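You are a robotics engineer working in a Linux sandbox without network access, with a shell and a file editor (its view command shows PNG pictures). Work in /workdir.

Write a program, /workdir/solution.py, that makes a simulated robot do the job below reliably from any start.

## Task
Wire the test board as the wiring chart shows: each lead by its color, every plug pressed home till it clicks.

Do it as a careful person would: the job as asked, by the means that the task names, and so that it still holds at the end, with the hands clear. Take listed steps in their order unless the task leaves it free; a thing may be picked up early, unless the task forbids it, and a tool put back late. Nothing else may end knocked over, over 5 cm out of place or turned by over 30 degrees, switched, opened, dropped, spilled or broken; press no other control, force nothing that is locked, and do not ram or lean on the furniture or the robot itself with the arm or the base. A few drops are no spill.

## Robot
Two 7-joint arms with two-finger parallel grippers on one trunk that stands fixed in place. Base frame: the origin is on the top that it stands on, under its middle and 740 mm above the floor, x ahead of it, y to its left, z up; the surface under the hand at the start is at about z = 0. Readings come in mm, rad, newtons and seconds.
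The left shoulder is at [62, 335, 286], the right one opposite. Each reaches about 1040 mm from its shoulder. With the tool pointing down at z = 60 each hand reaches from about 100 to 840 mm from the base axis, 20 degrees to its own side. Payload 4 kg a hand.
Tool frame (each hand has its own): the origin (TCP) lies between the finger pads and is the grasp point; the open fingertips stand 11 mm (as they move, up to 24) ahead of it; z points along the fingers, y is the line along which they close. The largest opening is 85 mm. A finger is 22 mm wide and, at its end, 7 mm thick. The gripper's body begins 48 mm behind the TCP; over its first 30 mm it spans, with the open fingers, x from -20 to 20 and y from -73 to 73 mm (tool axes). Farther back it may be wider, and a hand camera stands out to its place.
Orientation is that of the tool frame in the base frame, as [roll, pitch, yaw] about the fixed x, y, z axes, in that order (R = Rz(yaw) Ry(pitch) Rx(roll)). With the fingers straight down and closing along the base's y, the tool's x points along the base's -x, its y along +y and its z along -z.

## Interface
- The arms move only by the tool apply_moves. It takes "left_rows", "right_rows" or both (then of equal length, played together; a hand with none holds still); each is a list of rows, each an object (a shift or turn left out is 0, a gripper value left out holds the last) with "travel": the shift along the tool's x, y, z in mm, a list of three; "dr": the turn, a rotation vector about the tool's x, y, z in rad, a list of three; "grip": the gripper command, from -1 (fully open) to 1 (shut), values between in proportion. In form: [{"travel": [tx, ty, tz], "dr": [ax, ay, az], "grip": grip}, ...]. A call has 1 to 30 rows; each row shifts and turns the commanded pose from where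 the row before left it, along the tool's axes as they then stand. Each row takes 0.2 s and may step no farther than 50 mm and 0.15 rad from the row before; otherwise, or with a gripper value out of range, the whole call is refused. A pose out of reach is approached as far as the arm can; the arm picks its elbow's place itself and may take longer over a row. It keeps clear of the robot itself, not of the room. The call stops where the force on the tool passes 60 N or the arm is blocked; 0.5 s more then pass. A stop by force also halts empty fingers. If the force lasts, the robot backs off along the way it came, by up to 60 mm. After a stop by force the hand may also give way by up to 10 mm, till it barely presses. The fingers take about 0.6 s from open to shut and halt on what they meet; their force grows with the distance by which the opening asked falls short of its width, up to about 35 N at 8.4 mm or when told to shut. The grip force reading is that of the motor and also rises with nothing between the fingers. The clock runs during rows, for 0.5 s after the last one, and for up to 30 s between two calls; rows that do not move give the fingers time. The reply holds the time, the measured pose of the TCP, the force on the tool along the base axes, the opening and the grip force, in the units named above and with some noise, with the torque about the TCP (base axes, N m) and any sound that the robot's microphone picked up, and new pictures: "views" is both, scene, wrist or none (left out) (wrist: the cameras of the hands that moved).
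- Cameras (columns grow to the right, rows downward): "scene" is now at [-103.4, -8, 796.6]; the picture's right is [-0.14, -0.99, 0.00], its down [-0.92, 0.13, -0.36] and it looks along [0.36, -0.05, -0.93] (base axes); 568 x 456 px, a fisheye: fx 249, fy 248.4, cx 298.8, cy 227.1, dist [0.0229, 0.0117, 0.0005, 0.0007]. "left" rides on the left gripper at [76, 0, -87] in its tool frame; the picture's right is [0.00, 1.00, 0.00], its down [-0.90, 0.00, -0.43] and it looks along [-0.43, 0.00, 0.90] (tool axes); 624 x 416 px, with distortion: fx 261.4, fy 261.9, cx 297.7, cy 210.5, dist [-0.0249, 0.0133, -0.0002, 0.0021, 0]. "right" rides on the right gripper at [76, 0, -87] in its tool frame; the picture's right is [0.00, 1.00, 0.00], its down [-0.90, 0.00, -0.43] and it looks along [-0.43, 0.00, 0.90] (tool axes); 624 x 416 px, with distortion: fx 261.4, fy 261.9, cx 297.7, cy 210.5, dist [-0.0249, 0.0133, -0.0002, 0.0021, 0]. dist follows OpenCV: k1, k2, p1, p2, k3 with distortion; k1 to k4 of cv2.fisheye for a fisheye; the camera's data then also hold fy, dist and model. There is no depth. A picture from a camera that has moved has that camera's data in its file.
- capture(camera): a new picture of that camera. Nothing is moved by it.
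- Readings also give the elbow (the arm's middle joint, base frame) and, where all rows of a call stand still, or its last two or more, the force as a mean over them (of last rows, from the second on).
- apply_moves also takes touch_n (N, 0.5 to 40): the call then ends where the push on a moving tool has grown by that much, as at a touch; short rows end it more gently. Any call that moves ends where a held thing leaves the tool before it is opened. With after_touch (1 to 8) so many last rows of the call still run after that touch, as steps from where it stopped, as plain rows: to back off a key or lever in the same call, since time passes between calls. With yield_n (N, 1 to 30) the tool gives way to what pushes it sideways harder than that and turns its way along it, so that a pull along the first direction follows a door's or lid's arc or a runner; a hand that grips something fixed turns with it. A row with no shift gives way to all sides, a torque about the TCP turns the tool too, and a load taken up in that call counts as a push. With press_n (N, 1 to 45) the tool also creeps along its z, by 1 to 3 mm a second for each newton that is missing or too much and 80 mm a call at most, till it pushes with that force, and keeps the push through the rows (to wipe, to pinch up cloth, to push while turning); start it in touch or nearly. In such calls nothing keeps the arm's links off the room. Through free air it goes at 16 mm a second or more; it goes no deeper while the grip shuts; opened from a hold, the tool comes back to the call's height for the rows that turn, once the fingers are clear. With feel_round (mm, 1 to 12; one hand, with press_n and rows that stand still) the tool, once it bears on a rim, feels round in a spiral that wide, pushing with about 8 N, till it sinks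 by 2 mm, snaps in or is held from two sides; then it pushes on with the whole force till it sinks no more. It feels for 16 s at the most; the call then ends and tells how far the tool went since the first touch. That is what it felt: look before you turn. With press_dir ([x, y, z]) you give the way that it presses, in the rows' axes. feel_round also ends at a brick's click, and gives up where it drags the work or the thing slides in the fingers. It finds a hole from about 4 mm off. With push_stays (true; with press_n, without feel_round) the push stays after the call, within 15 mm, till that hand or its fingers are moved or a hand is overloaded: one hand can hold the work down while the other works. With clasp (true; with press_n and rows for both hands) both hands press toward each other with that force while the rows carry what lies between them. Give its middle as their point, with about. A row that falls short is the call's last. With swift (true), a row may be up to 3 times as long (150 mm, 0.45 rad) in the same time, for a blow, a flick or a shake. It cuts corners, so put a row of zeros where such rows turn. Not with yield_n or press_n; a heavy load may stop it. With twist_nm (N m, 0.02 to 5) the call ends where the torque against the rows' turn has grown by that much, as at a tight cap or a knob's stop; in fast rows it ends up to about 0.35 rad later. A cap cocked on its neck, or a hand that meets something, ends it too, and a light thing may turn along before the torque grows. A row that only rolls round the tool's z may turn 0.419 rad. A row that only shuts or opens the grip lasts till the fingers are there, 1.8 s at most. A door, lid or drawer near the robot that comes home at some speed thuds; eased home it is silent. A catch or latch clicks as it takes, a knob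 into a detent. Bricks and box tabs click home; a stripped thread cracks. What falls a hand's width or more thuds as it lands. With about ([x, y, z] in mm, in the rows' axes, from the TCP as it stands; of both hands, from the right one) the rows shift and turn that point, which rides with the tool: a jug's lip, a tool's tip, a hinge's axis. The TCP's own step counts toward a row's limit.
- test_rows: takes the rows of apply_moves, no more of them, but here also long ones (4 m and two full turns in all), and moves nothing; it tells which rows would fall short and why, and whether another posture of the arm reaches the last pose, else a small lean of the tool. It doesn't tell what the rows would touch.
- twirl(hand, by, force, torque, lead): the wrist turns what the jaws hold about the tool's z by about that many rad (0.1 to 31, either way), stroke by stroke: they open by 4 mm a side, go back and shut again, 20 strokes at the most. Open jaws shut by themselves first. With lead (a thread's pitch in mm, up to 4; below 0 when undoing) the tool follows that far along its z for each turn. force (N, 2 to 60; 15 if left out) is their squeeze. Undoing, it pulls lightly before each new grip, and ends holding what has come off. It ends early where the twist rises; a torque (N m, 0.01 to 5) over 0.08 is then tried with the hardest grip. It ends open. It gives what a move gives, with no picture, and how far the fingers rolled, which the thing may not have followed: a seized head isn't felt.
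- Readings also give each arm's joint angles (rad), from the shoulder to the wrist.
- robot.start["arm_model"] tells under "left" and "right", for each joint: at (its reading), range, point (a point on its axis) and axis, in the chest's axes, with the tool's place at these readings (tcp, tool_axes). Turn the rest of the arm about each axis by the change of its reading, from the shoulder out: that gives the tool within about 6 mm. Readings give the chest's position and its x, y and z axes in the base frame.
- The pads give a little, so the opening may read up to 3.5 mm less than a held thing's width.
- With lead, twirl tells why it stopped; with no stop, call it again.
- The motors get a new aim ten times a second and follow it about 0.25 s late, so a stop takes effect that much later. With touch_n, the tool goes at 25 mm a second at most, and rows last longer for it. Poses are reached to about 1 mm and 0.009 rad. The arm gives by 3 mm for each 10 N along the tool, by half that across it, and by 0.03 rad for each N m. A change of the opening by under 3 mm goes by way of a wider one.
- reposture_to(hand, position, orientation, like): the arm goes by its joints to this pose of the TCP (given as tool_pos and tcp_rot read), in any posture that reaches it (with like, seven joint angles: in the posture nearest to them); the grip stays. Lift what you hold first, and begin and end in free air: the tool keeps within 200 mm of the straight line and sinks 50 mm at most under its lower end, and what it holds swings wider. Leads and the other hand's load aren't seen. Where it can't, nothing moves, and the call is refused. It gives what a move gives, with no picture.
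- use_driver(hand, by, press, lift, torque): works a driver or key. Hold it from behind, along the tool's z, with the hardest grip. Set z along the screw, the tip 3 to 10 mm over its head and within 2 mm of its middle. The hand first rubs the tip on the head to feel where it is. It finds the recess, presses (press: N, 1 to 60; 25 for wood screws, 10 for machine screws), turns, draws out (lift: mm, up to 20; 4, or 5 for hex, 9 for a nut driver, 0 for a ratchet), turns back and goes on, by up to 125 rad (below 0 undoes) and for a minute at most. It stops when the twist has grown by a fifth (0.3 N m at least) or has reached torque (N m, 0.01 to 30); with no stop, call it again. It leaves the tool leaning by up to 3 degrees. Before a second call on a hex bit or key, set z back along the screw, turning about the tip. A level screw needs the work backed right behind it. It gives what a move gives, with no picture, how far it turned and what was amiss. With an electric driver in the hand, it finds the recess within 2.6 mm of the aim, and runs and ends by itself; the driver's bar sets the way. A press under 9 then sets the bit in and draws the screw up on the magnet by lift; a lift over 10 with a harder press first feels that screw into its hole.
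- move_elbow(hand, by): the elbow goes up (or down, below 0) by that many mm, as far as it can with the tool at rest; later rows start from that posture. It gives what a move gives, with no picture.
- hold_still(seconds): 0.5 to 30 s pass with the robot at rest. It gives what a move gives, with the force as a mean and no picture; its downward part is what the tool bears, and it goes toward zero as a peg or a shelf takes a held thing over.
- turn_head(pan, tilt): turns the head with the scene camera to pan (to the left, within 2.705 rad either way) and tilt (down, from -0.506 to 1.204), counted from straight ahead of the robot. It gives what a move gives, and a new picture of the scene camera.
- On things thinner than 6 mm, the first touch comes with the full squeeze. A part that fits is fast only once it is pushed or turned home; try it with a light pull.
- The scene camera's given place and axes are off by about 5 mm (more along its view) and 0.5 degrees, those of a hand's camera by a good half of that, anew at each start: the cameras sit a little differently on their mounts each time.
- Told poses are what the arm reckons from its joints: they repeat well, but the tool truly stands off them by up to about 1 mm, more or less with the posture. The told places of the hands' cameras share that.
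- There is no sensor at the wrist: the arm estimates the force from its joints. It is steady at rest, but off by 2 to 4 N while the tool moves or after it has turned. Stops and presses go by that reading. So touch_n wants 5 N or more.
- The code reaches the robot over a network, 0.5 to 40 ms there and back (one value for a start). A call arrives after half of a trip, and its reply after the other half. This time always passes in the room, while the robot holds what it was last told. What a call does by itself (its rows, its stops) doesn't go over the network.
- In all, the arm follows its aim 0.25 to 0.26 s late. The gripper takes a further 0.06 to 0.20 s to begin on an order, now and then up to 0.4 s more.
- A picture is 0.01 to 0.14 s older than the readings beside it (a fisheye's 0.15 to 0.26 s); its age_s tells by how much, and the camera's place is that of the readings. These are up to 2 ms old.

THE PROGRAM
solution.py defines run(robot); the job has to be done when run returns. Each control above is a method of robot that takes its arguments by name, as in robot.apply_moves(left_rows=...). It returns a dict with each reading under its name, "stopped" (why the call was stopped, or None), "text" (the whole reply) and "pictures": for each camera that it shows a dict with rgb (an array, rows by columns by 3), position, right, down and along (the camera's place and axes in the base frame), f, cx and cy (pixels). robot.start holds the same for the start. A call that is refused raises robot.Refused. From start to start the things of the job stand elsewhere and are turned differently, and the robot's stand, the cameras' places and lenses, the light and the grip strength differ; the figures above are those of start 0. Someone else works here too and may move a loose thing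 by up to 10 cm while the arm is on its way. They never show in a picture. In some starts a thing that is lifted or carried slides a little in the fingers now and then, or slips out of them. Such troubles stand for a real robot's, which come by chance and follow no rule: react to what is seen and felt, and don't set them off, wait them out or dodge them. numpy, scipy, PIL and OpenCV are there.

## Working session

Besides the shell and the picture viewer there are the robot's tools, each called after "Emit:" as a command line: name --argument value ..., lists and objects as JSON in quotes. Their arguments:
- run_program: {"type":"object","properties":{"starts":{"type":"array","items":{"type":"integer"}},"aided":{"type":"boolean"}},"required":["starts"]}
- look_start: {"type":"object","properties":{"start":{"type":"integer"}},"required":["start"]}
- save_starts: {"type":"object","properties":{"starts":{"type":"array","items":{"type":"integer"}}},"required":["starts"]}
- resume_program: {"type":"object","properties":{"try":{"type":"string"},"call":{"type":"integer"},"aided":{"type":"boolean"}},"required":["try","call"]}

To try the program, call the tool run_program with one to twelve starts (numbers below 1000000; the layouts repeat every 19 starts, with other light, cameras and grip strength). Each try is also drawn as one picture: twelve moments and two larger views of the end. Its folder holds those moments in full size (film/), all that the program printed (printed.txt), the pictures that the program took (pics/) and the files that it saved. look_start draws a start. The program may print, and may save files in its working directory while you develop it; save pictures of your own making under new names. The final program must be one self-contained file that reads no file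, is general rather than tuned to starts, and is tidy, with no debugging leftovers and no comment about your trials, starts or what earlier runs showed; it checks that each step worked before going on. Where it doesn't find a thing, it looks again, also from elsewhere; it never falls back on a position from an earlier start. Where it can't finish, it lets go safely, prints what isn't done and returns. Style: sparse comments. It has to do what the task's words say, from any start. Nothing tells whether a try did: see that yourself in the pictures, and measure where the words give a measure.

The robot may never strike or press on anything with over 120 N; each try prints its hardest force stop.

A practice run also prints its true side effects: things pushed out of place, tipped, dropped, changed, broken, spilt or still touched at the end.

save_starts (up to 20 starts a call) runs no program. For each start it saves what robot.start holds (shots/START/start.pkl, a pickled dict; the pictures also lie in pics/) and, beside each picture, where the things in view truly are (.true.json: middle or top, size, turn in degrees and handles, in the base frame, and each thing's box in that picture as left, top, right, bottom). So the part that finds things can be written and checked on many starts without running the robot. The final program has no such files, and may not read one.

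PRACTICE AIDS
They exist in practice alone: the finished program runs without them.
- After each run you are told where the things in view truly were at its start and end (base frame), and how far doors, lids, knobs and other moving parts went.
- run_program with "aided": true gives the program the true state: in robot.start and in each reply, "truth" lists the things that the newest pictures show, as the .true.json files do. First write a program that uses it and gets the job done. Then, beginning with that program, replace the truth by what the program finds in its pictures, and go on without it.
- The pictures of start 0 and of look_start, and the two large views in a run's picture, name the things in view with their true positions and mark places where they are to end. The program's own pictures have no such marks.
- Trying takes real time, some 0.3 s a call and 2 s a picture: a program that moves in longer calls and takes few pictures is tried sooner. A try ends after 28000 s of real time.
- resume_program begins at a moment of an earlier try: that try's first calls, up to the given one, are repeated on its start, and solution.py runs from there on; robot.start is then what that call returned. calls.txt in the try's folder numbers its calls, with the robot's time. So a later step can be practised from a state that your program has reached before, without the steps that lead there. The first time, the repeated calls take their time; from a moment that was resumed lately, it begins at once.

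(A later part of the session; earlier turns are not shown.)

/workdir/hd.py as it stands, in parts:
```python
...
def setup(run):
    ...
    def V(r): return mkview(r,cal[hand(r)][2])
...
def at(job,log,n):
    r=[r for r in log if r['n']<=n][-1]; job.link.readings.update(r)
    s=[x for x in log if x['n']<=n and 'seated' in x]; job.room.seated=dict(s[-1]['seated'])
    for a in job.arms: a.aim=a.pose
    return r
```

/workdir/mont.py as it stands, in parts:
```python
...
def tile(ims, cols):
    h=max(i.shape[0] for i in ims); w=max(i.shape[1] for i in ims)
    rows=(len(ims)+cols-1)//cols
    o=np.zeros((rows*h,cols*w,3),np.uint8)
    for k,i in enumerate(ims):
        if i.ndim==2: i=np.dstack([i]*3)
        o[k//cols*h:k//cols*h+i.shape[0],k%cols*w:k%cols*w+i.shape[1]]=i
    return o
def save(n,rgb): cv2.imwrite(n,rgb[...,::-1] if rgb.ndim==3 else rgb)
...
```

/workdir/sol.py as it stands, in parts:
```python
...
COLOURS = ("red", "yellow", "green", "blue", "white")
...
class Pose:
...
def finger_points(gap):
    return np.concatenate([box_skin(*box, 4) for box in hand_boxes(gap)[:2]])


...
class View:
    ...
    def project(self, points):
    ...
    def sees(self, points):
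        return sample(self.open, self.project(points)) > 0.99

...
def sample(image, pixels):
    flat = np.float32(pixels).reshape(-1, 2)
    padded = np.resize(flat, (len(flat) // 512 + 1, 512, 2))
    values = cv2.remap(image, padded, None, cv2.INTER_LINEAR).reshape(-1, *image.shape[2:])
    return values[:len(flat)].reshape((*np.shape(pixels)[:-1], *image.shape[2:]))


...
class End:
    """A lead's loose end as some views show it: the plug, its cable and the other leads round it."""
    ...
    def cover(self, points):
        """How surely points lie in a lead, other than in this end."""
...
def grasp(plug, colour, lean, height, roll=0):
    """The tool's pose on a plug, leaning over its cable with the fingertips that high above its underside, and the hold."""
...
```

```bash
cd /workdir && cat src/g_job.py
```

```text
# ---------------------------------------------------------------- the job

class Job:
    def __init__(self, robot):
        self.link, self.room = Link(robot), Room()
        self.left, self.right = self.arms = [Arm(self.link, self.room, hand) for hand in SIDE]
        self.left.other, self.right.other = self.right, self.left
        self.wiring = {}
        self.sightings = {colour: [] for colour in COLOURS}
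        self.setbacks = dict.fromkeys(COLOURS, 0)
        self.streak = dict.fromkeys(COLOURS, 0)  # setbacks since a lead's last click
        self.seats = {}  # the hand's yaw and the kind of grip with which a plug went into each socket
        self.proud = set()  # sockets in which a plug stands without being home
        self.above = {colour: set() for colour in COLOURS}  # leads seen to lie on each lead
        self.misses, self.pinches = [], []  # where grasps failed, and where leads were towed from
        self.cover = lambda points: np.zeros(points.shape[:-1])

    def overview(self, pan=0.0, tilt=1.0):
        view = View(self.link.call("turn_head", pan=pan, tilt=tilt)["pictures"]["scene"])
        for rod in self.left.rods() + self.right.rods() + [((60, y, 0), (60, y, 286), 54) for y in (-330, 330)]:
            view.hide_rod(*rod)
        return view

    def survey(self):
        room = self.room
        for arm in self.arms:
            x, y, z = arm.pose.p
            arm.slide(Pose((min(x, 400), y, max(z, 345)), arm.pose.R), gap=32)
            arm.park()
        for pan, tilt in ((0.0, 1.0), (0.4, 0.8), (-0.4, 0.8)):
            scene = self.overview(pan, tilt)
            board = find_board(scene)
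            chart = board and find_chart(scene, board)
            if chart:
                break
        else:
            raise Trouble("the board and its chart aren't to be seen")
        room.board, room.chart, room.wall = board, chart, chart.p[0] + CHART_FOOT
        views = [scene]
        for arm in self.arms[::-1]:
            s = arm.side
            wide = [arm.look(), arm.look_along((250, 400 * s, 0), 400, 60 * s, 10),
                    arm.look_along(board((30, 320 * s, 0)), 400, 40 * s, 0), arm.look_along((210, 150 * s, 0), 360, 0, 10)]
            close = [(arm.look_along(board((-20, 40 * s, 30)), distance, yaw * s, lean), arm.pose)
                     for distance, yaw, lean in ((300, 10, 10), (260, 0, -12), (250, 90, 20), (260, 170, 10))]
            arm.board, arm.mount, misfit = calibrate(*zip(*close), arm.gap, board)
            if misfit > 1.5:
                raise Trouble("the board doesn't look as expected")
            for view in wide:
                view.pose = view.told.nudged(arm.mount)
            views += wide
            if arm is self.left:
                room.board = self.left.board.toward(self.right.board, 0.5)
                room.chart = room.board @ board.inverse() @ chart
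                self.study_chart(arm)
            else:
                arm.park()
        map_obstacles(views, room)
        for colour in COLOURS:
            self.sight(colour, views[2:5] + views[6:])
        debug("survey", self)

    def study_chart(self, arm):
        scores = []
        for count, (y, z) in enumerate(((0, 170), (-40, 70), (-70, 180), (-110, 50), (60, 130))):
            view = arm.look_along(chart_face(self.room.chart)((0, y, z)), 270, 180, 44)
            self.room.chart = fit_chart(view, self.room.chart, (12, 8, 4, 2))
            scores.append(chart_scores(view, self.room.chart))
            wiring, margin = read_chart(scores)
            if count and margin > 0.04:
                self.wiring = wiring
                return
        raise Trouble("the chart can't be read")

    def open_sockets(self, colour):
        return [name for name in self.wiring[colour] if name not in self.room.seated]

    def anchors(self, colour):
        return [self.room.socket(name) for name in self.wiring[colour] if name in self.room.seated]

    def loose(self, colour, points):
        """Whether a loose plug of this colour can be at these points."""
        free = (self.room.distance(points) > 2) & (trunk_distance(points) > 0) & (norm(points - self.room.board.p) < 720)
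        return np.all([free] + [norm(points - anchor) < LEAD_LENGTH for anchor in self.anchors(colour)], 0)

    def merit(self, score, place):
        """A plug's score, less where other things lay from the start."""
        return score - 0.2 * (self.room.clutter_distance(place[None])[0] < 6)

    def missed(self, place):
        return sum(norm(place - miss) < 20 for miss in self.misses)

    def sight(self, colour, views):
        """Notes where plugs of a colour seem to lie, the likeliest first."""
        found = [(self.merit(score, pose.p) - pose.p[2] / 150, pose.p)
                 for view in views for score, pose in find_plugs([view], colour, lambda p: self.loose(colour, p))]
        places = []
        for _, place in sorted(found, key=lambda f: -sum(max(score, 0) ** 3 for score, p in found if norm(p - f[1]) < 25)):
            if all(norm(place - other) > 25 for other in places):
                places.append(place)
        self.sightings[colour] = places[:4]

    def arm_for(self, place):
        return self.left if place[1] > self.room.board.p[1] / 2 else self.right

    def inspect(self, colour, place):
        """Plugs near a place with their merits, and the views that show them."""
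        def found(views, radius):
            plugs = find_plugs(views, colour, lambda p: self.loose(colour, p) & (norm(p - place) < radius))
            return sorted(((self.merit(score, pose.p), pose) for score, pose in plugs), key=lambda plug: -plug[0])

        arm, views = self.arm_for(place), []
        arm.other.park()
        for distance, enough in ((250, np.inf), (210, 0.7), (230, 0.5)):
            views.append(arm.look_at(place, distance, views))
            plugs = found(views, 170) if views[1:] else []
            debug("inspect", self, arm, colour, plugs)
            if plugs and plugs[0][0] > enough and sum(view.sees(plugs[0][1].p) for view in views) > 1:
                return [plug for plug in plugs if plug[0] > max(0.5, 0.72 * plugs[0][0])][:len(self.open_sockets(colour))], views
            rough = found(views[-1:], 220)
            if rough and rough[0][0] > 0.4:
                place = rough[0][1].p if norm(rough[0][1].p - place) > 50 else place
            elif views[1:] and not (plugs and plugs[0][0] > 0.35):
                break
        return [], views

    def locate(self, colour):
        """The loose ends of a lead. A doubtful find counts only after a look everywhere else."""
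        finds, searched = [], False
        while all(certainty < 0.7 for certainty, *_ in finds) and (self.sightings[colour] or not searched):
            if not self.sightings[colour]:
                searched = True
                self.search(colour)
                continue
            place = self.sightings[colour].pop(0)
            if (all(norm(place - anchor) < LEAD_LENGTH + 60 for anchor in self.anchors(colour))
                    and all(norm(place - plugs[0][1].p) > 50 for _, plugs, _ in finds)):
                with suppress(Trouble):
                    plugs, views = self.inspect(colour, place)
                    finds += [(merit - 0.08 * min(self.missed(plug.p), 2), plugs, views) for merit, plug in plugs[:1]]
        if not finds:
            raise Trouble("no loose plug of it is to be seen")
        _, plugs, views = max(finds, key=lambda find: find[0])
        self.sightings[colour] = [plug.p for _, plug in plugs]
        return [End(views, colour, plug) for _, plug in plugs]

    def search(self, colour):
        views = []
        for side, (x, y, distance) in product((1, -1), ((-170, 380, 340), (30, 340, 340), (-190, 120, 340), (-30, 90, 250), (60, 120, 250))):
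            place = self.room.board((x, y * side, 0))
            if all(norm(place - anchor) < LEAD_LENGTH for anchor in self.anchors(colour)):
                with suppress(Trouble):
                    self.arm_for(place).other.park()
                    views.append(self.arm_for(place).look_at(place, distance + 20 * (self.setbacks[colour] % 3), views[-1:]))
        self.sight(colour, views)
        debug("search", self, colour, np.round(self.sightings[colour]).tolist())

    def pick(self, colour, ends):
        """Takes up a plug and gives the arm and its socket. One that no hand can take is towed into the open."""
        place = ends[0].plug.p
        self.left.tether = self.right.tether = (self.anchors(colour) + [ends[-1].plug.p])[0]
        names, plans = sorted(self.open_sockets(colour), key=lambda name: norm(self.room.socket(name) - place)), []
        for rank, (name, arm) in enumerate(product(names, (self.arm_for(place), self.arm_for(place).other))):
            for end in ends if all(plan[0] > 6 for _, plan, *_ in plans) else ():
                if plan := plan_grasp(arm, end, name, 48 - 13 * (self.streak[colour] % 3)):
                    plan = plan[0] + 3 * self.missed(end.plug.p), *plan[1:]
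                    plans.append((plan[0] + 1.5 * rank + norm(end.plug.p - self.room.socket(name)) / 40, plan, end, arm, name))
        debug("plans", self, plans)
        if all(plan[0] > 7.5 for _, plan, *_ in plans) and self.tow(ends, min([plan[0] for _, plan, *_ in plans] + [np.inf])):
            raise Trouble("its plug had to be moved to where a hand can take it")
        if not plans:
            self.streak[colour] += 1
            raise Trouble("no hand can get at its plug")
        _, (_, style, gap, postures), end, arm, name = min(plans, key=lambda plan: plan[0])
        self.cover = end.cover
        self.misses.append(end.plug.p)
        arm.other.park()
        arm.slide(gap=gap)
        arm.travel(self.room.above(grasp(end.plug, colour, *style)[0], GRASP_HOVER), postures)
        self.close_on(arm, end, *style)
        self.misses.pop()
        self.sightings[colour] = [other.plug.p for other in ends if other is not end] + [end.plug.p]
        arm.rise(self.room.above(arm.aim, 65).p[2])
        self.check_hold(arm, 1.0)
        return arm, name

    def close_on(self, arm, end, lean, height):
        """Goes down on a plug, following it if it stirs, and grips it. One that lies on an edge is tried again with the hand rolled."""
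        def aimed(roll=0):
            tool, hold = grasp(end.plug, end.colour, lean, 5.5 if roll else height, roll)
            if arm.leeway(tool, arm.gap) < -1.5 or not len(arm.postures(tool)[0]):
                raise Trouble("the hand has no room at the plug")
            return tool, hold

        for above in (GRASP_HOVER, 22):
            if not end.follow(arm.look(arm.reach(aimed()[0].shifted(above * Z), wait=2, views="wrist"))) and above > 22:
                raise Trouble("the plug is no longer where it was")
            debug("hover", self, arm, end.colour, end.plug, 0)
        for _ in range(3):
            tool, hold = aimed()
            arm.lower(tool, 4)
            end.follow(arm.look())
            debug("hover", self, arm, end.colour, end.plug, 0)
            if abs((end.plug.p - tool(hold.middle)) @ end.plug.R[:, 0]) < 3:
                break
            arm.slide(arm.aim.shifted(4 * Z))
        likelier = np.copysign(22, np.sin(4 * np.arctan2(*end.plug.R[2, 1:])))
        rolls = [likelier, -likelier]
        while not self.grip(arm, tool, hold):
            debug("regrip", self, rolls, arm.gap)
            if not rolls or not 17 < arm.gap < 23:
                raise Trouble("the fingers didn't close on the plug's sides")
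            arm.slide(gap=27, wait=2)
            tool, hold = aimed(rolls.pop(0))
            arm.reach(tool.shifted(6 * Z))
            arm.lower(tool, 4)

    def grip(self, arm, tool, hold):
        """Closes softly, and squeezes only if no more than a plug's width is between the fingers."""
        arm.slide(gap=14.5, wait=4)
        if arm.gap < 17.4:
            arm.slide(gap=0, wait=2)
        if 12.5 < arm.gap < 17.2:
            arm.hold = Hold(hold.colour, arm.pose.local(tool(hold.middle)) * (1, 0, 1), hold.slant, arm.gap > 15.1)
        return arm.hold

    def check_hold(self, arm, trust=0.4):
        arm.hold = arm.hold.measured(arm.look(), arm.pose, trust)
        debug("held", self, arm)

    def tow(self, ends, limit):
        """Moves a plug to open table, if there is a way that costs less than the limit."""
        plans = [(plan[0] + (arm is not self.arm_for(end.plug.p)), *plan[1:], arm, end)
                 for arm, end in product(self.arms, ends) if (plan := plan_tow(arm, end, self.pinches))]
        if all(plan[0] >= limit for plan in plans):
            return False
        _, tool, gap, postures, arm, end = min(plans, key=lambda plan: plan[0])
        debug("tow", self, arm.hand, round(_, 1), tool.p, gap, tool.R[:, 2], end.plug.local(tool((0, 0, 20))))
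        self.cover = end.cover
        self.pinches.append(tool.p)
        arm.other.park()
        arm.slide(gap=gap)
        arm.travel(self.room.above(tool, GRASP_HOVER), postures)
        before = end.plug.p
        end.follow(arm.look(arm.reach(tool.shifted(35 * Z), wait=2, views="wrist")))
        following = tool.shifted((end.plug.p - before) * (1, 1, 0))
        tool = following if arm.leeway(following.shifted(5 * Z), gap) > 1.5 else tool
        arm.reach(tool.shifted(30 * Z))
        arm.lower(tool.shifted(-3 * Z), 16)
        arm.slide(arm.aim.shifted((finger_reach(10) - finger_reach(gap)) * Z), gap=min(gap - 4, 12), wait=4)
        if arm.gap > 17.4:
            raise Trouble("the fingers closed on more than its lead")
        arm.slide(gap=0, wait=3)
        debug("pinched", self, arm.pose.p - tool.p, arm.reading("finger_gap"), arm.look() and "")
        if arm.gap < 0.3:
            raise Trouble("the fingers missed its cable")
        carried, axes = arm.pose.inverse() @ end.plug, arm.aim.R
        arm.rise(self.room.above(tool, 65).p[2])
        self.lay_down(arm, end.colour, carried, axes)
        return True

    def lay_down(self, arm, colour, carried, axes):
        arm.other.tether = arm.tether
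        takers = [hand for hand in self.arms if all(usual_insertions(hand, name, colour) for name in self.open_sockets(colour))]
        for _, (tool, postures) in zip(range(4), resting_places(arm, carried, axes, self.cover, takers or self.arms)):
            with suppress(Trouble):
                arm.travel(self.room.above(tool, GRASP_HOVER), postures, tethered=True)
                arm.reach(tool.shifted(25 * Z))
                break
        arm.slide(Pose((*arm.aim.p[:2], 22), arm.aim.R), step=5, touch_n=7)
        self.sightings[colour].insert(0, arm.pose(carried.p))
        debug("laid", self, arm.pose(carried.p), heading(-(arm.pose @ carried).R[:, 0]), arm.gap)
        self.let_go(arm)

    def let_go(self, arm):
        arm.hold = None
        arm.slide(gap=max(arm.gap, 23), wait=2)
        arm.rise(arm.aim.p[2] + 35)
        arm.slide(gap=32)
        aside = arm.aim.shifted(35 * unit(arm.aim.R[:, 0] * (1, 1, 0)) + 50 * Z)
        if arm.hand_clearance(aside, 32) > 10 and len(arm.postures(aside)[0]):
            arm.slide(aside, step=15)
        arm.rise(LOOP_HEIGHT)

    def straighten(self, arm, name):
        hold = arm.hold
        onward, plans = insertions(arm, name, hold.straightened()), []
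        for arc, back, cost in stations(arm, hold) if onward else ():
            before, after = (self.room.above(pose.shifted(back), 75) for pose in (arc[0], arc[-1]))
            options, costs = arm.postures(before, arc[0], arc[-1], after)
            if len(options):
                costs = costs + chain(arm, options, onward)
                detour = norm(arm.pose.p - arc[0].p) + norm(arc[0].p - self.room.socket(name))
                cost += detour / 120 + (arm.effort(arm.q, options) + costs).min()
                plans.append((cost, arc, back, before, after, (options, costs)))
        if not plans:
            raise Trouble(f"the plug can't be stood upright for {name}")
        _, arc, back, before, after, postures = min(plans, key=lambda plan: plan[0])
        arm.travel(before, postures, tethered=True)
        debug("station", self, arm, arc[0])
        arm.reach(arc[0].shifted(back + 25 * Z))
        arm.reach(arc[0].shifted(back), step=5, touch_n=10)
        arm.reach(arc[0], gap=arm.gap - 3.3, wait=2)
        arm.slide(*arc[1:])
        arm.hold = hold.straightened()
        for _ in range(2):
            lag = (arm.pose(arm.hold.tip) - arc[-1](arm.hold.tip)) @ unit(back)
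            debug("pivot", self, arm, lag)
            if 1.2 < lag < 9:
                arm.slide(arm.aim.shifted(-0.9 * lag * unit(back)), step=1)
        arm.slide(gap=0, wait=2)
        arm.reach(arc[-1].shifted(back), after, step=12)
        self.check_hold(arm)

    def hover(self, arm, name, hold, yaws=None):
        """Goes above a socket and gives the hand's yaw there."""
        ways = insertions(arm, name, hold, yaws)
        if not ways:
            raise Trouble(f"the {arm.hand} hand can't get at {name}")
        yaw, *postures = min(ways, key=lambda way: chain(arm, arm.q, [way]))
        home = hold.upright_at(arm.board(SOCKETS[name]) - 2 * hold.prong[0] * Z, yaw)
        arm.travel(self.room.above(home, SOCKET_HOVER), postures, tethered=bool(arm.hold))
        return yaw

    def insert(self, arm, name, aside):
        """Tries once to press the held plug home. Coming in low from aside pushes a stray cable off the socket."""
        socket, depth = arm.board(SOCKETS[name]), 2 * arm.hold.prong[0]
        yaw, hover = self.hover(arm, name, arm.hold), arm.aim
        self.check_hold(arm)
        if abs(arm.hold.slant) < Hold.ASKEW + 6:
            shifts = [arm.board.R @ aside * sign for sign in (1, -1)]
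            shift = next((s for s in shifts if arm.leeway(arm.hold.upright_at(socket + s, yaw), 16) > 2), np.zeros(3))
            arm.reach(arm.hold.upright_at(socket + shift + 16 * Z, yaw), step=20)
            self.check_hold(arm, 1.0)
            if shift.any():
                arm.slide(*(arm.hold.upright_at(socket + share * shift + 2 * Z, yaw) for share in (1, -0.3)), step=3, touch_n=8)
            arm.reach(arm.hold.upright_at(socket + (3 if shift.any() else 7) * Z, yaw))
            self.seats[name] = yaw, arm.hold.wide
            if self.press(arm, arm.hold.upright_at(socket - depth * Z, yaw)):
                return True
            arm.rise(hover.p[2])
            self.check_hold(arm, 0.2)
        return False

    def press(self, arm, home):
        """Pushes the plug down, feeling for the socket and rocking it if need be. True once it has clicked."""
        def clicked():
            return self.link.heard("snap") > clicks

        def entered():
            return -6 < arm.pose.p[2] - home.p[2] < 2 * hold.prong[0] - 3.5 and norm((arm.pose.p - home.p)[:2]) < 9

        clicks, hold = self.link.heard("snap"), arm.hold
        push = {"press_n": 20, "press_dir": (-Z @ home.R).tolist()}
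        debug("push", self, arm, home, arm.slide(home.shifted(-3 * Z), step=2.5, touch_n=7))
        if not clicked() and entered():
            debug("push", self, arm, home, arm.slide(wait=4, **push))
        if not clicked() and arm.pose.p[2] > home.p[2] - 3:
            debug("push", self, arm, home, arm.slide(wait=4, feel_round=4, **push))
        for angle in (4, -8, 12, -16, 8):
            if not clicked() and entered():
                tip, R = arm.aim(hold.tip), arm.aim.R @ turn(Y, angle)
                debug("push", self, arm, home, arm.slide(Pose(tip - R @ hold.tip, R), step=0.5, **push))
        if clicked():
            debug("push", self, arm, home, arm.slide(wait=2, **push))
        return clicked()

    def seat(self, arm, name):
        colour, socket = arm.hold.colour, self.room.socket(name) * (1, 1, 0)
        for attempt, aside in enumerate((0 * X, 14 * X, 0 * X, 16 * Y)):
            if attempt == 2:
                arm.hold = arm.hold.swivelled(max(arm.hold.slant, 40))
            for _ in range(3):
                if arm.hold.slant > Hold.ASKEW:
                    self.straighten(arm, name)
            if self.insert(arm, name, aside):
                self.room.seated[name], self.streak[colour] = colour, 0
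                self.sightings[colour] = [socket + unit(p - socket) * min(norm(p - socket), 210) for p in self.sightings[colour][:1]]
                self.let_go(arm)
                debug("seated", self, arm)
                return
        raise Trouble(f"the plug didn't click into {name}")

    def draw_out(self, name):
        """Takes up a plug that stands in its socket."""
        colour, socket, (yaw, wide) = self.room.seated.pop(name), self.room.socket(name), self.seats[name]
        hold, yaws = Hold(colour, np.array([-7.0, 0, 21]), Hold.STRAIGHT, wide), [yaw, yaw + 180]
        self.left.tether = self.right.tether = socket + 200 * turn(Z, yaw)[:, 0]
        try:
            arm = self.arm_for(socket)
            arm = arm if insertions(arm, name, hold, yaws) else arm.other
            arm.other.park()
            arm.slide(gap=24)
            tool = hold.upright_at(arm.board(SOCKETS[name]) + (1 - 2 * hold.prong[0]) * Z, self.hover(arm, name, hold, yaws))
            arm.reach(tool.shifted(30 * Z))
            arm.lower(tool, 5)
            if not self.grip(arm, tool, hold):
                raise Trouble(f"the fingers didn't close on the plug in {name}")
        except Trouble:
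            self.room.seated[name] = colour
            raise
        self.proud.discard(name)
        arm.rise(self.room.above(tool, SOCKET_HOVER).p[2])
        self.check_hold(arm)
        return arm

    def lay_out(self, arm, name):
        """Lifts a held lead and lets its other end down on open table near a socket."""
        spots, space = open_spots(self.room)
        merit = np.minimum(space, 150) - abs(norm(spots - self.room.socket(name)) - 240)
        for spot in spots[np.argsort(-merit)[:60:3]]:
            low = Pose(spot + 110 * Z, leaning(heading(spot - self.room.socket(name)), 0))
            postures = arm.postures(low.shifted(230 * Z), low)
            if len(postures[0]) and arm.hand_clearance(low, 16) > 15:
                arm.rise(340)
                arm.travel(low.shifted(230 * Z), postures)
                arm.reach(low, step=15)
                arm.tether, self.sightings[arm.hold.colour] = spot, [spot]
                self.check_hold(arm)
                return

    def review(self):
        """Looks which sockets hold their plugs, and holds that against the clicks and pops heard."""
        def surplus():
            return len(seated) - len(self.proud) - self.link.heard("snap") + self.link.heard("pop")

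        seated, views, heights = self.room.seated, [], {}
        arm = min(self.arms, key=lambda arm: norm(arm.pose.p - self.room.board.p))
        arm.other.park()
        for y in (80, 0, -80):
            with suppress(Trouble):
                views.append(arm.look_at(self.room.board((0, y * arm.side, 50)), 250, views))
        for colour, names in self.wiring.items() if views[1:] else ():
            mattes = [matte(view, colour, view.scale(self.room.board.p)) for view in views]
            for name in self.seats.keys() & names:
                score, heights[name] = standing_plug(views, mattes, colour, arm.board, name)
                debug("review", self, name, score, heights[name])
                if name in seated and score < (0.22 if surplus() > 0 or name in self.proud else 0.1):
                    del seated[name]
                    self.proud.discard(name)
                elif name not in seated and score > 0.35:
                    seated[name] = colour
                    self.proud.add(name)
        highest = sorted(heights.keys() & seated.keys() - self.proud, key=lambda name: -heights[name])
        self.proud.update(name for name in highest[:max(surplus(), 0)] if heights[name] > 3)

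    def unfinished(self, colour):
        return [name for name in self.wiring[colour] if name in self.proud or name not in self.room.seated]

    def advance(self, colour):
        """Does the next plug of a lead."""
        standing = sorted((name for name in self.wiring[colour] if name in self.room.seated), key=self.proud.__contains__)
        if standing and (standing[-1] in self.proud or self.streak[colour] > 2):
            name = standing[-1]
            self.setbacks[colour] += 1
            self.streak[colour] = 0
            arm = self.draw_out(name)
            if len(standing) == 1:
                self.lay_out(arm, name)
        else:
            ends = self.locate(colour)
            overlying = set().union(*(end.overlying() for end in ends)) - self.above[colour]
            self.above[colour] |= overlying
            debug("over", self, colour, overlying)
            if any(self.unfinished(other) for other in overlying):
                return
            arm, name = self.pick(colour, ends)
        self.seat(arm, name)

    def recover(self, colour):
        for arm in self.arms:
            with suppress(Trouble, Slip):
                if arm.hold:
                    arm.slide(gap=0, wait=2)
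                    arm.rise(self.room.above(arm.aim, 0).p[2])
                    axes = leaning(heading(-arm.aim.R[:, 0]), min(90 - arm.hold.slant, 45))
                    self.lay_down(arm, colour, arm.hold.pose, axes)
            with suppress(Trouble):
                if arm.hold or arm.gap < 30 or self.room.headroom(arm.pose.p) < 40:
                    self.sightings[colour].insert(0, arm.pose.p * (1, 1, 0))
                    self.let_go(arm)

    def wire(self):
        def urgency(colour):
            row = sum(SOCKETS[name][0] for name in self.wiring[colour])
            buried = any(other in pending and colour not in self.above[other] for other in self.above[colour])
            return self.setbacks[colour] // 3 + len(self.unfinished(colour)) + 2 * buried, colour != ROUND_LEAD, -row

        reviewed = False
        for _ in range(80):
            pending = [colour for colour in self.wiring if self.unfinished(colour) and self.setbacks[colour] < 12]
            if not pending and reviewed:
                return
            doubtful = not pending
            if pending:
                colour, pops = min(pending, key=urgency), self.link.heard("pop")
                try:
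                    self.advance(colour)
                except (Trouble, Slip) as trouble:
                    print(f"The {colour} lead: {trouble}.")
                    self.setbacks[colour] += 1
                    self.streak[colour] += 1
                    self.recover(colour)
                    doubtful = isinstance(trouble, Slip)
                doubtful |= self.link.heard("pop") > pops
            reviewed = doubtful
            if doubtful:
                self.review()


def run(robot):
    job = Job(robot)
    try:
        job.survey()
        job.wire()
    except Trouble as trouble:
        print(f"Stopped: {trouble}.")
    for arm in job.arms:
        with suppress(Trouble):
            arm.park()
    missing = [f"{colour} plug in {name}" for colour in job.wiring for name in job.unfinished(colour)]
    if missing or not job.wiring:
        print("Not done:", ", ".join(missing) or "no lead is wired")
    else:
        print("All leads are wired as the chart shows.")
    debug("end", job)
```

```bash
cd /workdir && cat t16.py hd.py lg.py dbg.py pr2.sh build.sh ed.py
```

```text
from hd import *
import sol,glob,time
sol.debug=lambda *a:None
for f in sorted(x for p in sys.argv[1:] for x in glob.glob(f'runs/{p}*/log.pkl')):
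    run=f.split('/')[1]; job,log,V=setup(run); views=[]; done=set()
    for i,r in enumerate(log):
        if r['tag']!='inspect': views=[]; continue
        views.append(V(r))
        if log[i+1]['tag']=='inspect' and log[i+1]['n']-r['n']<6 or not r['plugs'] or r['plugs'][0][0]<.55: continue
        vs=[v for v in views[-3:] if v.sees(r['plugs'][0][1])]; views=[]
        at(job,log,r['n']); c=r['colour']; key=(c,tuple(np.round(r['plugs'][0][1]/15)))
        if key in done or r['plugs'][0][1][1]>600: continue
        done.add(key)
        ends=[End(vs,c,Pose(p,R)) for s,p,R in r['plugs'][:len(job.open_sockets(c))] if s>.72*r['plugs'][0][0]]
        arm=job.left if hand(r)=='left' else job.right; arm.other.rest=arm.other.rods()
        arm.tether=(job.anchors(c)+[ends[-1].plug.p])[0]; name=min(job.open_sockets(c),key=lambda n:norm(job.room.socket(n)-ends[0].plug.p))
        out=[]; best=99
        for e in ends:
            p=plan_grasp(arm,e,name,48); best=min(best,p[0] if p else 99)
            out.append(f"{''.join(sorted(x[0] for x in e.overlying()))}/{len(e.cable)} "+(f"{p[0]:.1f} {p[1][0]} {p[2]} cr{e.crowding(grasp(e.plug,None,*p[1])[0],(p[2],18)):.1f}" if p else '-'))
        if best>6:
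            for e in ends:
                t0=time.process_time(); p=plan_tow(arm,e,[]); out.append(p and f"TOW {p[0]:.1f} {e.plug.local(p[1]((0,0,20)))} g{p[2]} {p[1].R[2]} cr{e.crowding(p[1],range(p[2],0,-12)):.1f} {time.process_time()-t0:.0f}s")
        if best>4 or any(e.overlying() for e in ends) or 'cr0.0' not in str(out): print(run[2:],r['n'],c,len(ends),out)
from lg import *
from data import mkview,toolpose,hand
from sol import *
np.set_printoptions(precision=1,suppress=True,linewidth=200)
def calof(log): return [r for r in log if 'cal' in r][0]['cal']
def tplug(r,c,near):
    c=[t for t in r.get('truth',[]) if t['name']==c+' plug']
    return min(c,key=lambda t:norm(np.array(t['centre'])-near)) if c else None
def helds(runs):
    for run in runs:
        st,log=L(run); cal=calof(log)
        for r in log:
            if r['tag']=='held':
                h=hand(r); T=toolpose(r,h); t=tplug(r,r['hold'][0],T.p)
                if t is None or norm(T.local(t['centre']))>45: continue
                lean=np.degrees(np.arctan2(T.R[2,0],-T.R[2,2]))
                yield run,r,mkview(r,cal[h][2]),T,T.local(t['centre']),t['tilt'],lean
import os
def setup(run):
    st,log=L(run); e=[r for r in log if 'cal' in r][0]; cal=e['cal']
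    if run.startswith('012'):
        f=f'v/cal_{run}.pkl'
        if not os.path.exists(f):
            for h in SIDE:
                rs=[r for r in log if hand(r)==h][4:8]
                b,m,_=calibrate([mkview(r) for r in rs],[toolpose(r,h) for r in rs],rs[0][h+'_finger_gap'],Pose(*cal[h][:2]).shifted((0,0,-cal[h][0][2]))); cal[h]=(b.p,b.R,m)
            pickle.dump(cal,open(f,'wb'))
        e['cal']=cal=pickle.load(open(f,'rb'))
    class Rb: start=st
    job=Job(Rb); room=job.room
    for a in job.arms: a.board=Pose(*cal[a.hand][:2]); a.mount=cal[a.hand][2]
    room.board=job.left.board.toward(job.right.board,.5); room.chart=Pose(*e['chart']); room.wall=room.chart.p[0]+CHART_FOOT; room.tall,room.low=e['tall'],e['low']
    job.wiring=dict(red=('BATTERY','POWER'),yellow=('LEFT MOTOR','PORT 2'),green=('RIGHT MOTOR','PORT 3'),blue=('INTAKE MOTOR','PORT 5'),white=('BUMP SWITCH','PORT 8'))
    def V(r): return mkview(r,cal[hand(r)][2])
    return job,log,V
def at(job,log,n):
    r=[r for r in log if r['n']<=n][-1]; job.link.readings.update(r)
    s=[x for x in log if x['n']<=n and 'seated' in x]; job.room.seated=dict(s[-1]['seated'])
    for a in job.arms: a.aim=a.pose
    return r
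import pickle,sys,cv2,numpy as np
from mont import tile,save
def L(run): return pickle.load(open(f'runs/{run}/log.pkl','rb'))
def show(out,items,cols=3,scale=1.0):
    ims=[]
    for r in items:
        for h,p in r['pictures'].items():
            im=cv2.resize(np.ascontiguousarray(p['rgb']).astype(np.uint8),None,fx=scale,fy=scale,interpolation=cv2.INTER_CUBIC)
            cv2.putText(im,f"{r['n']} {r['tag']} {h}",(5,20),0,.6,(255,0,255),2); ims.append(im)
    save('v/'+out+'.png',tile(ims,cols))
if __name__=='__main__':
    out,scale,cols=sys.argv[1],float(sys.argv[2]),int(sys.argv[3]); items=[]
    for a in sys.argv[4:]:
        run,sel=a.split(':'); st,log=L(run)
        for s in sel.split(','):
            if '-' in s: lo,hi=map(int,s.split('-')); items+=[r for r in log if lo<=r['n']<=hi]
            else: items+=[r for r in log if r['tag']==s or str(r['n'])==s]
    show(out,items,cols,scale); print([(r['n'],r['tag']) for r in items])


import pickle,time,traceback
np.set_printoptions(precision=1,suppress=True,linewidth=200)
LOG=[]
def _truth(job,colour,near):
    c=[t for t in job.link.readings.get('truth',[]) if t['name']==colour+' plug']
    return min(c,key=lambda t:norm(near-t['centre'])) if c else None
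def debug(what,job,*a):
    if what=='follow': return print('(%s %.2f)'%a,end='')
    if what=='over' and not a[1]: return
    T=f"[{job.link.readings['clock']:.0f} #{NCALL[0]}]"
    def tag(**k): LOG[-1].update(tag=what,seated=dict(job.room.seated),**k)
    if what=='survey':
        print(T,job.wiring,[(x.board.p,x.mount) for x in job.arms]); print({c:np.round(v).tolist() for c,v in job.sightings.items()})
        tag(cal={x.hand:(x.board.p,x.board.R,x.mount) for x in job.arms},chart=(job.room.chart.p,job.room.chart.R),tall=job.room.tall,low=job.room.low)
    elif what=='inspect':
        arm,colour,plugs=a; tag(colour=colour,plugs=[(s,p.p,p.R) for s,p in plugs])
        print(T,'inspect',arm.hand[0],colour,[f'{s:.2f} {p.p} h{heading(-p.R[:,0]):.0f} {p.R[2]}' for s,p in plugs])
    elif what=='plans':
        print(T,' plans',[f'{name} {arm.hand[0]} {p[0]:.1f} {p[1]} {p[2]} cr{l.crowding(grasp(l.plug,None,*p[1])[0],(p[2],18)):.1f}/{len(l.cable)}' for _,p,l,arm,name in a[0]])
    elif what=='review':
        tag(); print(T,'review %s %.2f %.1f'%a)
    elif what=='hover':
        arm,colour,p,s=a; t=_truth(job,colour,p.p); tag(colour=colour,plugs=[(s,p.p,p.R)])
        print(T,f' hover {s:.2f} {p.p} h{heading(-p.R[:,0]):.0f} {p.R[2]}',t and (t['centre'],t['yaw']+90,t['tilt']))
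    elif what=='held':
        arm=a[0]; h=arm.hold
        t=_truth(job,h.colour,arm.pose.p); P=arm.pose@h.pose
        tag(hold=(h.colour,h.middle,h.slant,h.wide))
        print(T,f' held gap {arm.gap:.1f} {h.middle} {h.slant:.1f} tilt {np.degrees(np.arccos(-P.R[2,0])):.0f}',*a[1:],'true' if t else '',*((arm.pose.local(t['centre']),t['tilt'],t['yaw']) if t else ()))
    elif what=='station':
        arm,P=a; print(T,' station',arm.board.local(P.p),round(heading(-P.R[:,0])),f'w{arm.winding(P):.1f}')
    elif what=='pivot':
        arm,r=a; print('   ',arm.reading('wrist_force'),arm.reading('grip_force'),f'lag {r:.1f}',end='')
    elif what=='push':
        arm,home,r=a; print(T,'  push',(arm.pose(arm.hold.tip)-home(arm.hold.tip))@turn(Z,heading(home.R[:,0])),arm.reading('wrist_force'),r.get('heard'),(r['stopped'] or '').split(':')[-1][:30])
    elif what=='seated':
        a[0].look(); tag(); print(T,'SEATED',list(job.room.seated.items())[-1])
    elif what=='end':
        job.overview(); tag(); print(T,'END',len(job.room.seated),'cpu',round(time.process_time()),job.link.sounds.split())
    else: print(T,what,*a)
NCALL=[0]
_call=Link.call
def call(self,c,**a):
    r=_call(self,c,**a); NCALL[0]+=1
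    if r.get('pictures'): LOG.append(dict(r,tag='',n=NCALL[0]))
    if (r['stopped'] and not {'touch_n','press_n'}&set(a)) or 'leant' in r['text'] or 'out of reach' in r['text'] or r.get('heard') not in (None,'snap'):
        print(f"!! [{r['clock']:.0f} #{NCALL[0]}]",c,r['stopped'],r.get('heard'),[l[:200] for l in r['text'].split('\n') if 'leant' in l or 'reach' in l])
    return r
Link.call=call
_run=run
def run(robot):
    try: _run(robot)
    except Exception: traceback.print_exc(file=__import__('sys').stdout)
    pickle.dump((dict(robot.start),LOG),open('log.pkl','wb'))
    print(' '*2000)
#!/bin/bash
./pr.sh $1 ${2:-170} | grep -v 'inspect . [a-z]* \[\]$' | awk '/ review /{ $1="";$2="";$3=""; r=r $0 ";"; next} {if(r){gsub(/  +/," ",r); gsub(/ MOTOR| SWITCH|ORT /,"",r); print "REVIEW" r; r=""} print}' 
#!/bin/sh
cd /workdir; cat src/*.py > sol.py; cat sol.py $@ > solution.py
def sub(f,a,b):
    f=f if '/' in f or f.endswith('.py') else __import__('glob').glob(f'/workdir/src/*_{f}.py')[0]
    s=open(f).read(); assert s.count(a)==1,(f,s.count(a),a); open(f,'w').write(s.replace(a,b))
def span(f,a,b,new):
    f=f if '/' in f or f.endswith('.py') else __import__('glob').glob(f'/workdir/src/*_{f}.py')[0]
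    s=open(f).read(); i=s.index(a); j=s.index(b,i) if b else len(s); open(f,'w').write(s[:i]+new+s[j:])
```

```bash
cd /workdir && cat src/b_kin.py src/c_cam.py
```

```text
# ---------------------------------------------------------------- arms and obstacles

class Linkage:
    """Kinematics of one arm, for many postures at once. Joint angles are in rad."""

    def __init__(self, start, hand):
        model = start["arm_model"][hand]
        chest = Pose(start["chest position"], np.array(start["chest axes"]).T)
        self.side = SIDE[hand]
        self.low, self.high = np.array(model["range"]).T
        self.points = chest(model["point"] + [model["tcp"]])
        self.axes = unit(np.array(model["axis"]) @ chest.R.T)
        self.tool = Rotation.from_matrix(chest.R @ np.array(model["tool_axes"]).T).as_matrix()
        self.points, self.axes, self.tool = (a[0] for a in self.forward(-np.array([model["at"]])))
        self.shoulder = np.r_[self.points[0, :2], self.points[1, 2]]
        self.upper, self.fore, self.hand = np.diff(self.points[[1, 3, 5, 7], 2])
        self.signs = np.sign(self.axes[:, 1] + self.axes[:, 2])

    def forward(self, q):
        R = np.broadcast_to(np.eye(3), (len(q), 3, 3))
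        points, axes = [np.broadcast_to(self.points[0], (len(q), 3))], []
        for j in range(7):
            axes.append(R @ self.axes[j])
            R = R @ spin(q[:, j, None] * self.axes[j])
            points.append(points[-1] + R @ (self.points[j + 1] - self.points[j]))
        return np.stack(points, 1), np.stack(axes, 1), R @ self.tool

    def pose(self, q):
        points, _, R = self.forward(np.array([q], float))
        return Pose(points[0, 7], R[0])

    def postures(self, pose, swivels):
        """Joint angles for a pose, with the elbow swung outward from the top by each swivel, and which of them exist."""
        reach = pose.p - self.hand * pose.R[:, 2] - self.shoulder
        far, along = norm(reach), unit(reach)
        if not 245 < far < self.upper + self.fore - 8:
            return np.zeros((len(swivels), 7)), np.zeros(len(swivels), bool)
        ahead = (self.upper ** 2 - self.fore ** 2 + far ** 2) / (2 * far)
        out = turn(along, -self.side * np.asarray(swivels, float)) @ unit(Z - along[2] * along)
        elbow = ahead * along + np.sqrt(self.upper ** 2 - ahead ** 2) * out

        def aim(frame, direction):
            d = np.einsum("nij,ni->nj", frame, np.broadcast_to(direction, elbow.shape))
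            a, b = np.arctan2(d[:, 1], d[:, 0]), np.arccos(np.clip(d[:, 2], -1, 1))
            return [a, b], frame @ turn(Z, np.degrees(a)) @ turn(Y, np.degrees(b))

        q, frame = [], np.broadcast_to(np.eye(3), (len(swivels), 3, 3))
        for direction in (unit(elbow), unit(reach - elbow), pose.R[:, 2]):
            pair, frame = aim(frame, direction)
            q += pair
        rest = frame.transpose(0, 2, 1) @ pose.R @ self.tool.T
        q = np.stack(q + [np.arctan2(rest[:, 1, 0], rest[:, 0, 0])], 1) * self.signs
        for _ in range(4):
            points, axes, R = self.forward(q)
            miss = np.c_[(pose.p - points[:, 7]) / 300, rotvec(pose.R @ R.transpose(0, 2, 1))]
            J = np.concatenate([np.cross(axes, points[:, 7:] - points[:, :7]) / 300, axes], 2)
            q = q + (J @ np.linalg.solve(J.transpose(0, 2, 1) @ J + 1e-4 * np.eye(6), miss[..., None]))[..., 0]
        q = (q + np.pi) % (2 * np.pi) - np.pi
        return q, norm(miss) < 0.003

    def slack(self, q):
        return np.minimum(q - self.low, self.high - q).min(-1)

    def spheres(self, q):
        """Centres along the upper arm, the forearm and the wrist."""
        points = self.forward(q)[0]
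        share = np.linspace(0, 1, 7)[1:, None]
        return np.concatenate([points[:, None, a] + share * (points[:, None, b] - points[:, None, a])
                               for a, b in ((1, 3), (3, 5))], 1)


def box_distance(points, pose, half):
    d = np.abs(pose.local(points)) - half
    return norm(np.maximum(d, 0)) + np.minimum(d.max(-1), 0)


def rod_distance(points, a, b):
    a, b = np.asarray(a, float), np.asarray(b, float)
    share = np.clip((points - a) @ (b - a) / ((b - a) @ (b - a)), 0, 1)
    return norm(points - a - share[..., None] * (b - a))


def box_skin(low, high, step):
    grid = np.stack(np.meshgrid(*[np.linspace(a, b, int(np.ceil((b - a) / step)) + 1) for a, b in zip(low, high)]), -1)
    grid = grid.reshape(-1, 3)
    return grid[((grid == low) | (grid == high)).any(1)]


def finger_reach(gap):
    return np.sqrt(57.0 ** 2 - (gap / 2 - 5) ** 2) - 32.7


def hand_boxes(gap):
    """Opposite corners of the fingertips (the first two boxes), the linkage and the housing, in the tool frame."""
    tip, half = finger_reach(gap), gap / 2
    one = np.array([[[-11, half, tip - 24], [11, half + 8, tip]],
                    [[-11, half, tip - 38], [11, half + 14, tip - 24]],
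                    [[-14, half - gap / 8, tip - 62], [14, half + 32, tip - 38]],
                    [[-20, 0, -98], [20, max(66, half + 32), min(tip - 62, -44)]]], float)
    both = np.stack([one, np.sort(one * [1, -1, 1], axis=1)], 1).reshape(-1, 2, 3)
    return np.r_[both, [[[-55, -22, -123], [-30, 22, -81]]]]


def finger_points(gap):
    return np.concatenate([box_skin(*box, 4) for box in hand_boxes(gap)[:2]])


def hand_spheres(gap):
    """The hand behind its fingertips, the cameras and the wrist, as centres and radii in the tool frame."""
    skin = np.concatenate([box_skin(*box, 16) for box in hand_boxes(gap)[2:]])
    balls = [(0, 0, z, 46) for z in range(-130, -290, -26)] + [(0, 0, -309, 64), (82, 0, -99, 24), (55, 0, -113, 8)]
    balls = np.array(balls + [(52, y, z, 28) for y in (-28, 0, 28) for z in (-165, -190)], float)
    return np.r_[skin, balls[:, :3]], np.r_[np.zeros(len(skin)), balls[:, 3]]


def housing_distance(points):
    return np.min([box_distance(points, Pose((*middle, 0)), (size[0] / 2, size[1] / 2, top))
                   for middle, size, top in HOUSINGS], 0)


def trunk_distance(points):
    return np.min([rod_distance(points, (-5, 0, 100), (-110, 0, 790)) - 26, norm(points - (-110, 0, 810)) - 80,
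                   box_distance(points, Pose((-25, 0, 95)), (108, 30, 12)),
                   rod_distance(points, (0, 0, -20), (0, 0, 20)) - 66]
                  + [rod_distance(points, (60, y, 0), (60, y, 286)) - 55 for y in (-330, 330)], 0)


class Room:
    """The obstacles seen so far."""
    TALL, LOW = 265.0, 40.0
    CELL, CORNER, CELLS = 4.0, np.array([-100.0, -900.0]), (250, 450)

    def __init__(self):
        self.board = self.chart = None
        self.wall = np.inf
        self.tall = self.low = np.full(self.CELLS, 1e3)
        self.seated = {}

    @classmethod
    def grid(cls, z=0.0):
        i, j = np.indices(cls.CELLS)
        return np.stack([cls.CORNER[0] + cls.CELL * i, cls.CORNER[1] + cls.CELL * j, np.full(i.shape, z)], -1)

    @classmethod
    def plan_distance(cls, plan, height, points):
        where = np.moveaxis((points[..., :2] - cls.CORNER) / cls.CELL, -1, 0)
        aside, above = ndimage.map_coordinates(plan, where, order=1, mode="nearest"), points[..., 2] - height
        return np.where((aside > 0) & (above > 0), np.hypot(aside, above), np.maximum(aside, above))

    def clutter_distance(self, points):
        return self.plan_distance(self.low, self.LOW, points)

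    def socket(self, name):
        return self.board(SOCKETS[name])

    def board_distance(self, points):
        local = self.board.local(points)
        return np.minimum(housing_distance(local), box_distance(points, self.board, BOARD_SIZE * (0.5, 0.5, 1)))

    def chart_distance(self, points):
        local = self.chart.local(points)
        x, y, z = np.moveaxis(local, -1, 0)
        return np.max([abs(y) - CHART_SIZE[0] / 2, -local @ turn(Y, CHART_LEAN)[:, 0], z - self.TALL, x - CHART_FOOT], 0)

    def distance(self, points):
        """To the nearest thing that stands on the table or behind it."""
        near = [self.wall - points[..., 0]]
        if self.board is None or self.chart is None:
            return np.minimum(near[0], points[..., 2] - self.TALL)
        near += [self.board_distance(points), self.chart_distance(points) - 4, self.plan_distance(self.tall, self.TALL, points)]
        for name in self.seated:
            near.append(box_distance(points, Pose(self.socket(name), self.board.R), (BODY[2], BODY[1], 2 * BODY[0])))
            near.append(rod_distance(points, self.socket(name), self.socket(name) + 38 * Z) - 3)
        return np.min(near, 0)

    def ceiling(self, points):
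        """The height up to which leads may lie or arch at these places."""
        heights = [np.full(points.shape[:-1], 45.0)]
        if self.board is not None:
            heights.append(70 - np.maximum(self.board_distance(points * (1, 1, 0)), 0))
        for name in self.seated:
            heights.append(np.interp(norm((points - self.socket(name))[..., :2]), (110, 240), (135, 45)))
        return np.max(heights, 0)

    def headroom(self, points):
        return points[..., 2] - self.ceiling(points)

    def above(self, pose, rise):
        """A pose over this one at which the hand and a held plug are clear of the leads."""
        return pose.shifted(max(rise, 46 - self.headroom(pose.p)) * Z)


# ---------------------------------------------------------------- pictures

class View:
    """A picture with its camera. The mount's error is a shift and a turn in the camera's axes."""

    def __init__(self, picture, mount=np.zeros(6)):
        axes = np.array([picture["right"], picture["down"], picture["along"]], float).T
        self.told = Pose(picture["position"], Rotation.from_matrix(axes).as_matrix())
        self.pose = self.told.nudged(mount)
        self.rgb = cv2.GaussianBlur(np.asarray(picture["rgb"], np.float32), (0, 0), 0.6)
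        self.focal = np.array([picture["f"], picture.get("fy", picture["f"])], float)
        self.centre = np.array([picture["cx"], picture["cy"]], float)
        self.dist = np.array(picture.get("dist", np.zeros(5)), float)
        self.fisheye = picture.get("model") == "fisheye"
        self.open = np.ones(self.rgb.shape[:2], np.float32)

    def project(self, points):
        local, d = self.pose.local(points), self.dist
        x, y = np.moveaxis(np.clip(local[..., :2] / np.maximum(local[..., 2:], 1.0), -8, 8), -1, 0)
        r2 = x * x + y * y + 1e-12
        if self.fisheye:
            t = np.arctan(np.sqrt(r2))
            k = t * np.polyval([*d[::-1], 1], t * t) / np.sqrt(r2)
            return np.stack([x * k, y * k], -1) * self.focal + self.centre
        k = np.polyval([d[4], d[1], d[0], 1], np.minimum(r2, 3.0))
        u = x * k + 2 * d[2] * x * y + d[3] * (r2 + 2 * x * x)
        v = y * k + 2 * d[3] * x * y + d[2] * (r2 + 2 * y * y)
        return np.stack([u, v], -1) * self.focal + self.centre

    def rays(self, pixels):
        pixels = np.asarray(pixels, float)
        K = np.array([[self.focal[0], 0, self.centre[0]], [0, self.focal[1], self.centre[1]], [0, 0, 1]])
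        flat = (cv2.fisheye if self.fisheye else cv2).undistortPoints(pixels.reshape(-1, 1, 2), K, self.dist)[:, 0]
        return unit(np.c_[flat, np.ones(len(flat))] @ self.pose.R.T).reshape(*pixels.shape[:-1], 3)

    def at_height(self, pixels, z):
        rays = self.rays(pixels)
        return self.pose.p + rays * (z - self.pose.p[2]) / np.minimum(rays[..., 2:], -1e-3)

    def scale(self, point):
        """Pixels for each mm at a point."""
        return self.focal[0] / max(self.pose.local(point)[2], 1.0)

    def colours(self, points):
        return sample(self.rgb, self.project(points))

    def sees(self, points):
        return sample(self.open, self.project(points)) > 0.99

    def hide(self, points, rim=2):
        """Marks the pixels that the hull of these points covers."""
        points = points[self.pose.local(points)[:, 2] > 5]
        if len(points) > 2:
            hull = cv2.convexHull(np.int32(np.round(self.project(points))))
            cv2.fillConvexPoly(self.open, hull, 0)
            cv2.polylines(self.open, [hull], True, 0, max(1, 2 * rim))

    def hide_rod(self, a, b, radius):
        ball = radius * unit(box_skin((-1, -1, -1), (1, 1, 1), 0.7))
        stops = np.linspace(a, b, 5)
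        for start, end in zip(stops, stops[1:]):
            if self.pose.local((start + end) / 2)[2] > radius:
                self.hide(np.r_[start + ball, end + ball])


def sample(image, pixels):
    flat = np.float32(pixels).reshape(-1, 2)
    padded = np.resize(flat, (len(flat) // 512 + 1, 512, 2))
    values = cv2.remap(image, padded, None, cv2.INTER_LINEAR).reshape(-1, *image.shape[2:])
    return values[:len(flat)].reshape((*np.shape(pixels)[:-1], *image.shape[2:]))


def ramp(values, zero, one):
    return np.clip((values - zero) / (one - zero), 0, 1).astype(np.float32)


def disc(radius):
    r = int(radius)
    return np.uint8(np.hypot(*np.mgrid[-r:r + 1, -r:r + 1]) <= radius)


def wood(rgb):
    r, g, b = np.moveaxis(np.log(rgb + 8), -1, 0)
    return ramp(r - b, 0.25, 0.42) * ramp(g - b, 0.14, 0.26) * ramp(r - g, 0.0, 0.06)


def find_board(view):
    """The board's rough pose, by matching its bare wood."""
    grid = Room.grid(BOARD_SIZE[2])
    plan = np.float32((wood(view.colours(grid)) - 0.4) * view.sees(grid))
    patch = np.stack([*np.mgrid[-66:67, -66:67] * Room.CELL, np.zeros((133, 133))], -1)
    best = (0.0, None)
    for yaw in np.arange(-60, 60, 1.0):
        local = (patch @ turn(Z, yaw))[..., :2]
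        beyond = (abs(local) - BOARD_SIZE[:2] / 2).max(-1)
        shape = np.float32(2.0 * (beyond < 0) - (beyond < 20))
        for middle, size, _ in HOUSINGS:
            shape[(abs(local - middle) < np.array(size) / 2).all(-1)] = -1
        _, score, _, (j, i) = cv2.minMaxLoc(cv2.filter2D(plan, -1, shape / abs(shape).sum()))
        if score > best[0]:
            best = score, Pose(grid[i, j] * (1, 1, 0), turn(Z, yaw))
    return best[1] if best[0] > 0.15 else None
```

```bash
cd /workdir && cat > t17.py <<'EOF'
from hd import *
import sol
sol.debug=lambda *a:None
ims=[]
for a in sys.argv[1:]:
    run,ns=a.split(':'); job,log,V=setup(run)
    for n in map(int,ns.split(',')):
        i=[k for k,r in enumerate(log) if r['n']==n][0]; r=log[i]
        rs=[x for x in log[i-2:i+1] if x['tag']=='inspect']
        vs=[V(x) for x in rs]; vs=[v for v in vs if v.sees(r['plugs'][0][1])]
        at(job,log,n); c=r['colour']
        s,p,R=r['plugs'][0]; e=End(vs,c,Pose(p,R))
        tool,_=grasp(e.plug,c,46,1.3)
        F=tool(np.concatenate([finger_points(g) for g in (32,18)])); F=np.r_[F,F+6*Z]
        cov=e.cover(F)
        per={col:int(np.min([np.where(v.sees(F),sample(e.mattes[col][k],v.project(F))>.5,1) for k,v in enumerate(vs)],0).sum()) for col in COLOURS}
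        print(run,n,c,len(vs),cov.sum(),(cov==1).sum(),per)
        for k,v in enumerate(vs[-2:]):
            k+=len(vs)-len(vs[-2:])
            px=v.project(e.plug.p); S=2.5
            M=np.array([[S,0,160-S*px[0]],[0,S,160-S*px[1]]])
            im=cv2.warpAffine(np.uint8(v.rgb),M,(320,320),flags=cv2.INTER_CUBIC)
            im2=cv2.warpAffine(np.uint8(np.dstack([np.clip(e.mattes['white'][k],0,1)*255,np.clip(np.max([e.mattes[x][k] for x in COLOURS[:4]],0),0,1)*255,e.own[k]*160])),M,(320,320))
            for q,cv in zip(v.project(F),cov):
                if cv>0: cv2.circle(im,tuple(np.int32(M@np.r_[q,1])),1,(255,0,255) if cv==1 else (0,0,0),-1)
            cv2.putText(im,f'{run[9:]} {n}',(3,15),0,.5,(0,0,0),1)
            ims+=[im,im2]
save('v/a.png',tile(ims,4))
EOF
python3 t17.py 014_start8:58,94,247 014_start9:140,573
```

```text
014_start8 58 red 2 17.2 2 {'red': 17, 'yellow': 0, 'green': 2, 'blue': 0, 'white': 2}
014_start8 94 red 2 30.200000000000003 7 {'red': 25, 'yellow': 0, 'green': 12, 'blue': 0, 'white': 0}
014_start8 247 white 2 64.6 49 {'red': 0, 'yellow': 0, 'green': 67, 'blue': 0, 'white': 2}
014_start9 140 red 2 28.6 3 {'red': 117, 'yellow': 0, 'green': 0, 'blue': 0, 'white': 0}
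014_start9 573 blue 2 106.8 94 {'red': 0, 'yellow': 0, 'green': 0, 'blue': 0, 'white': 105}
```

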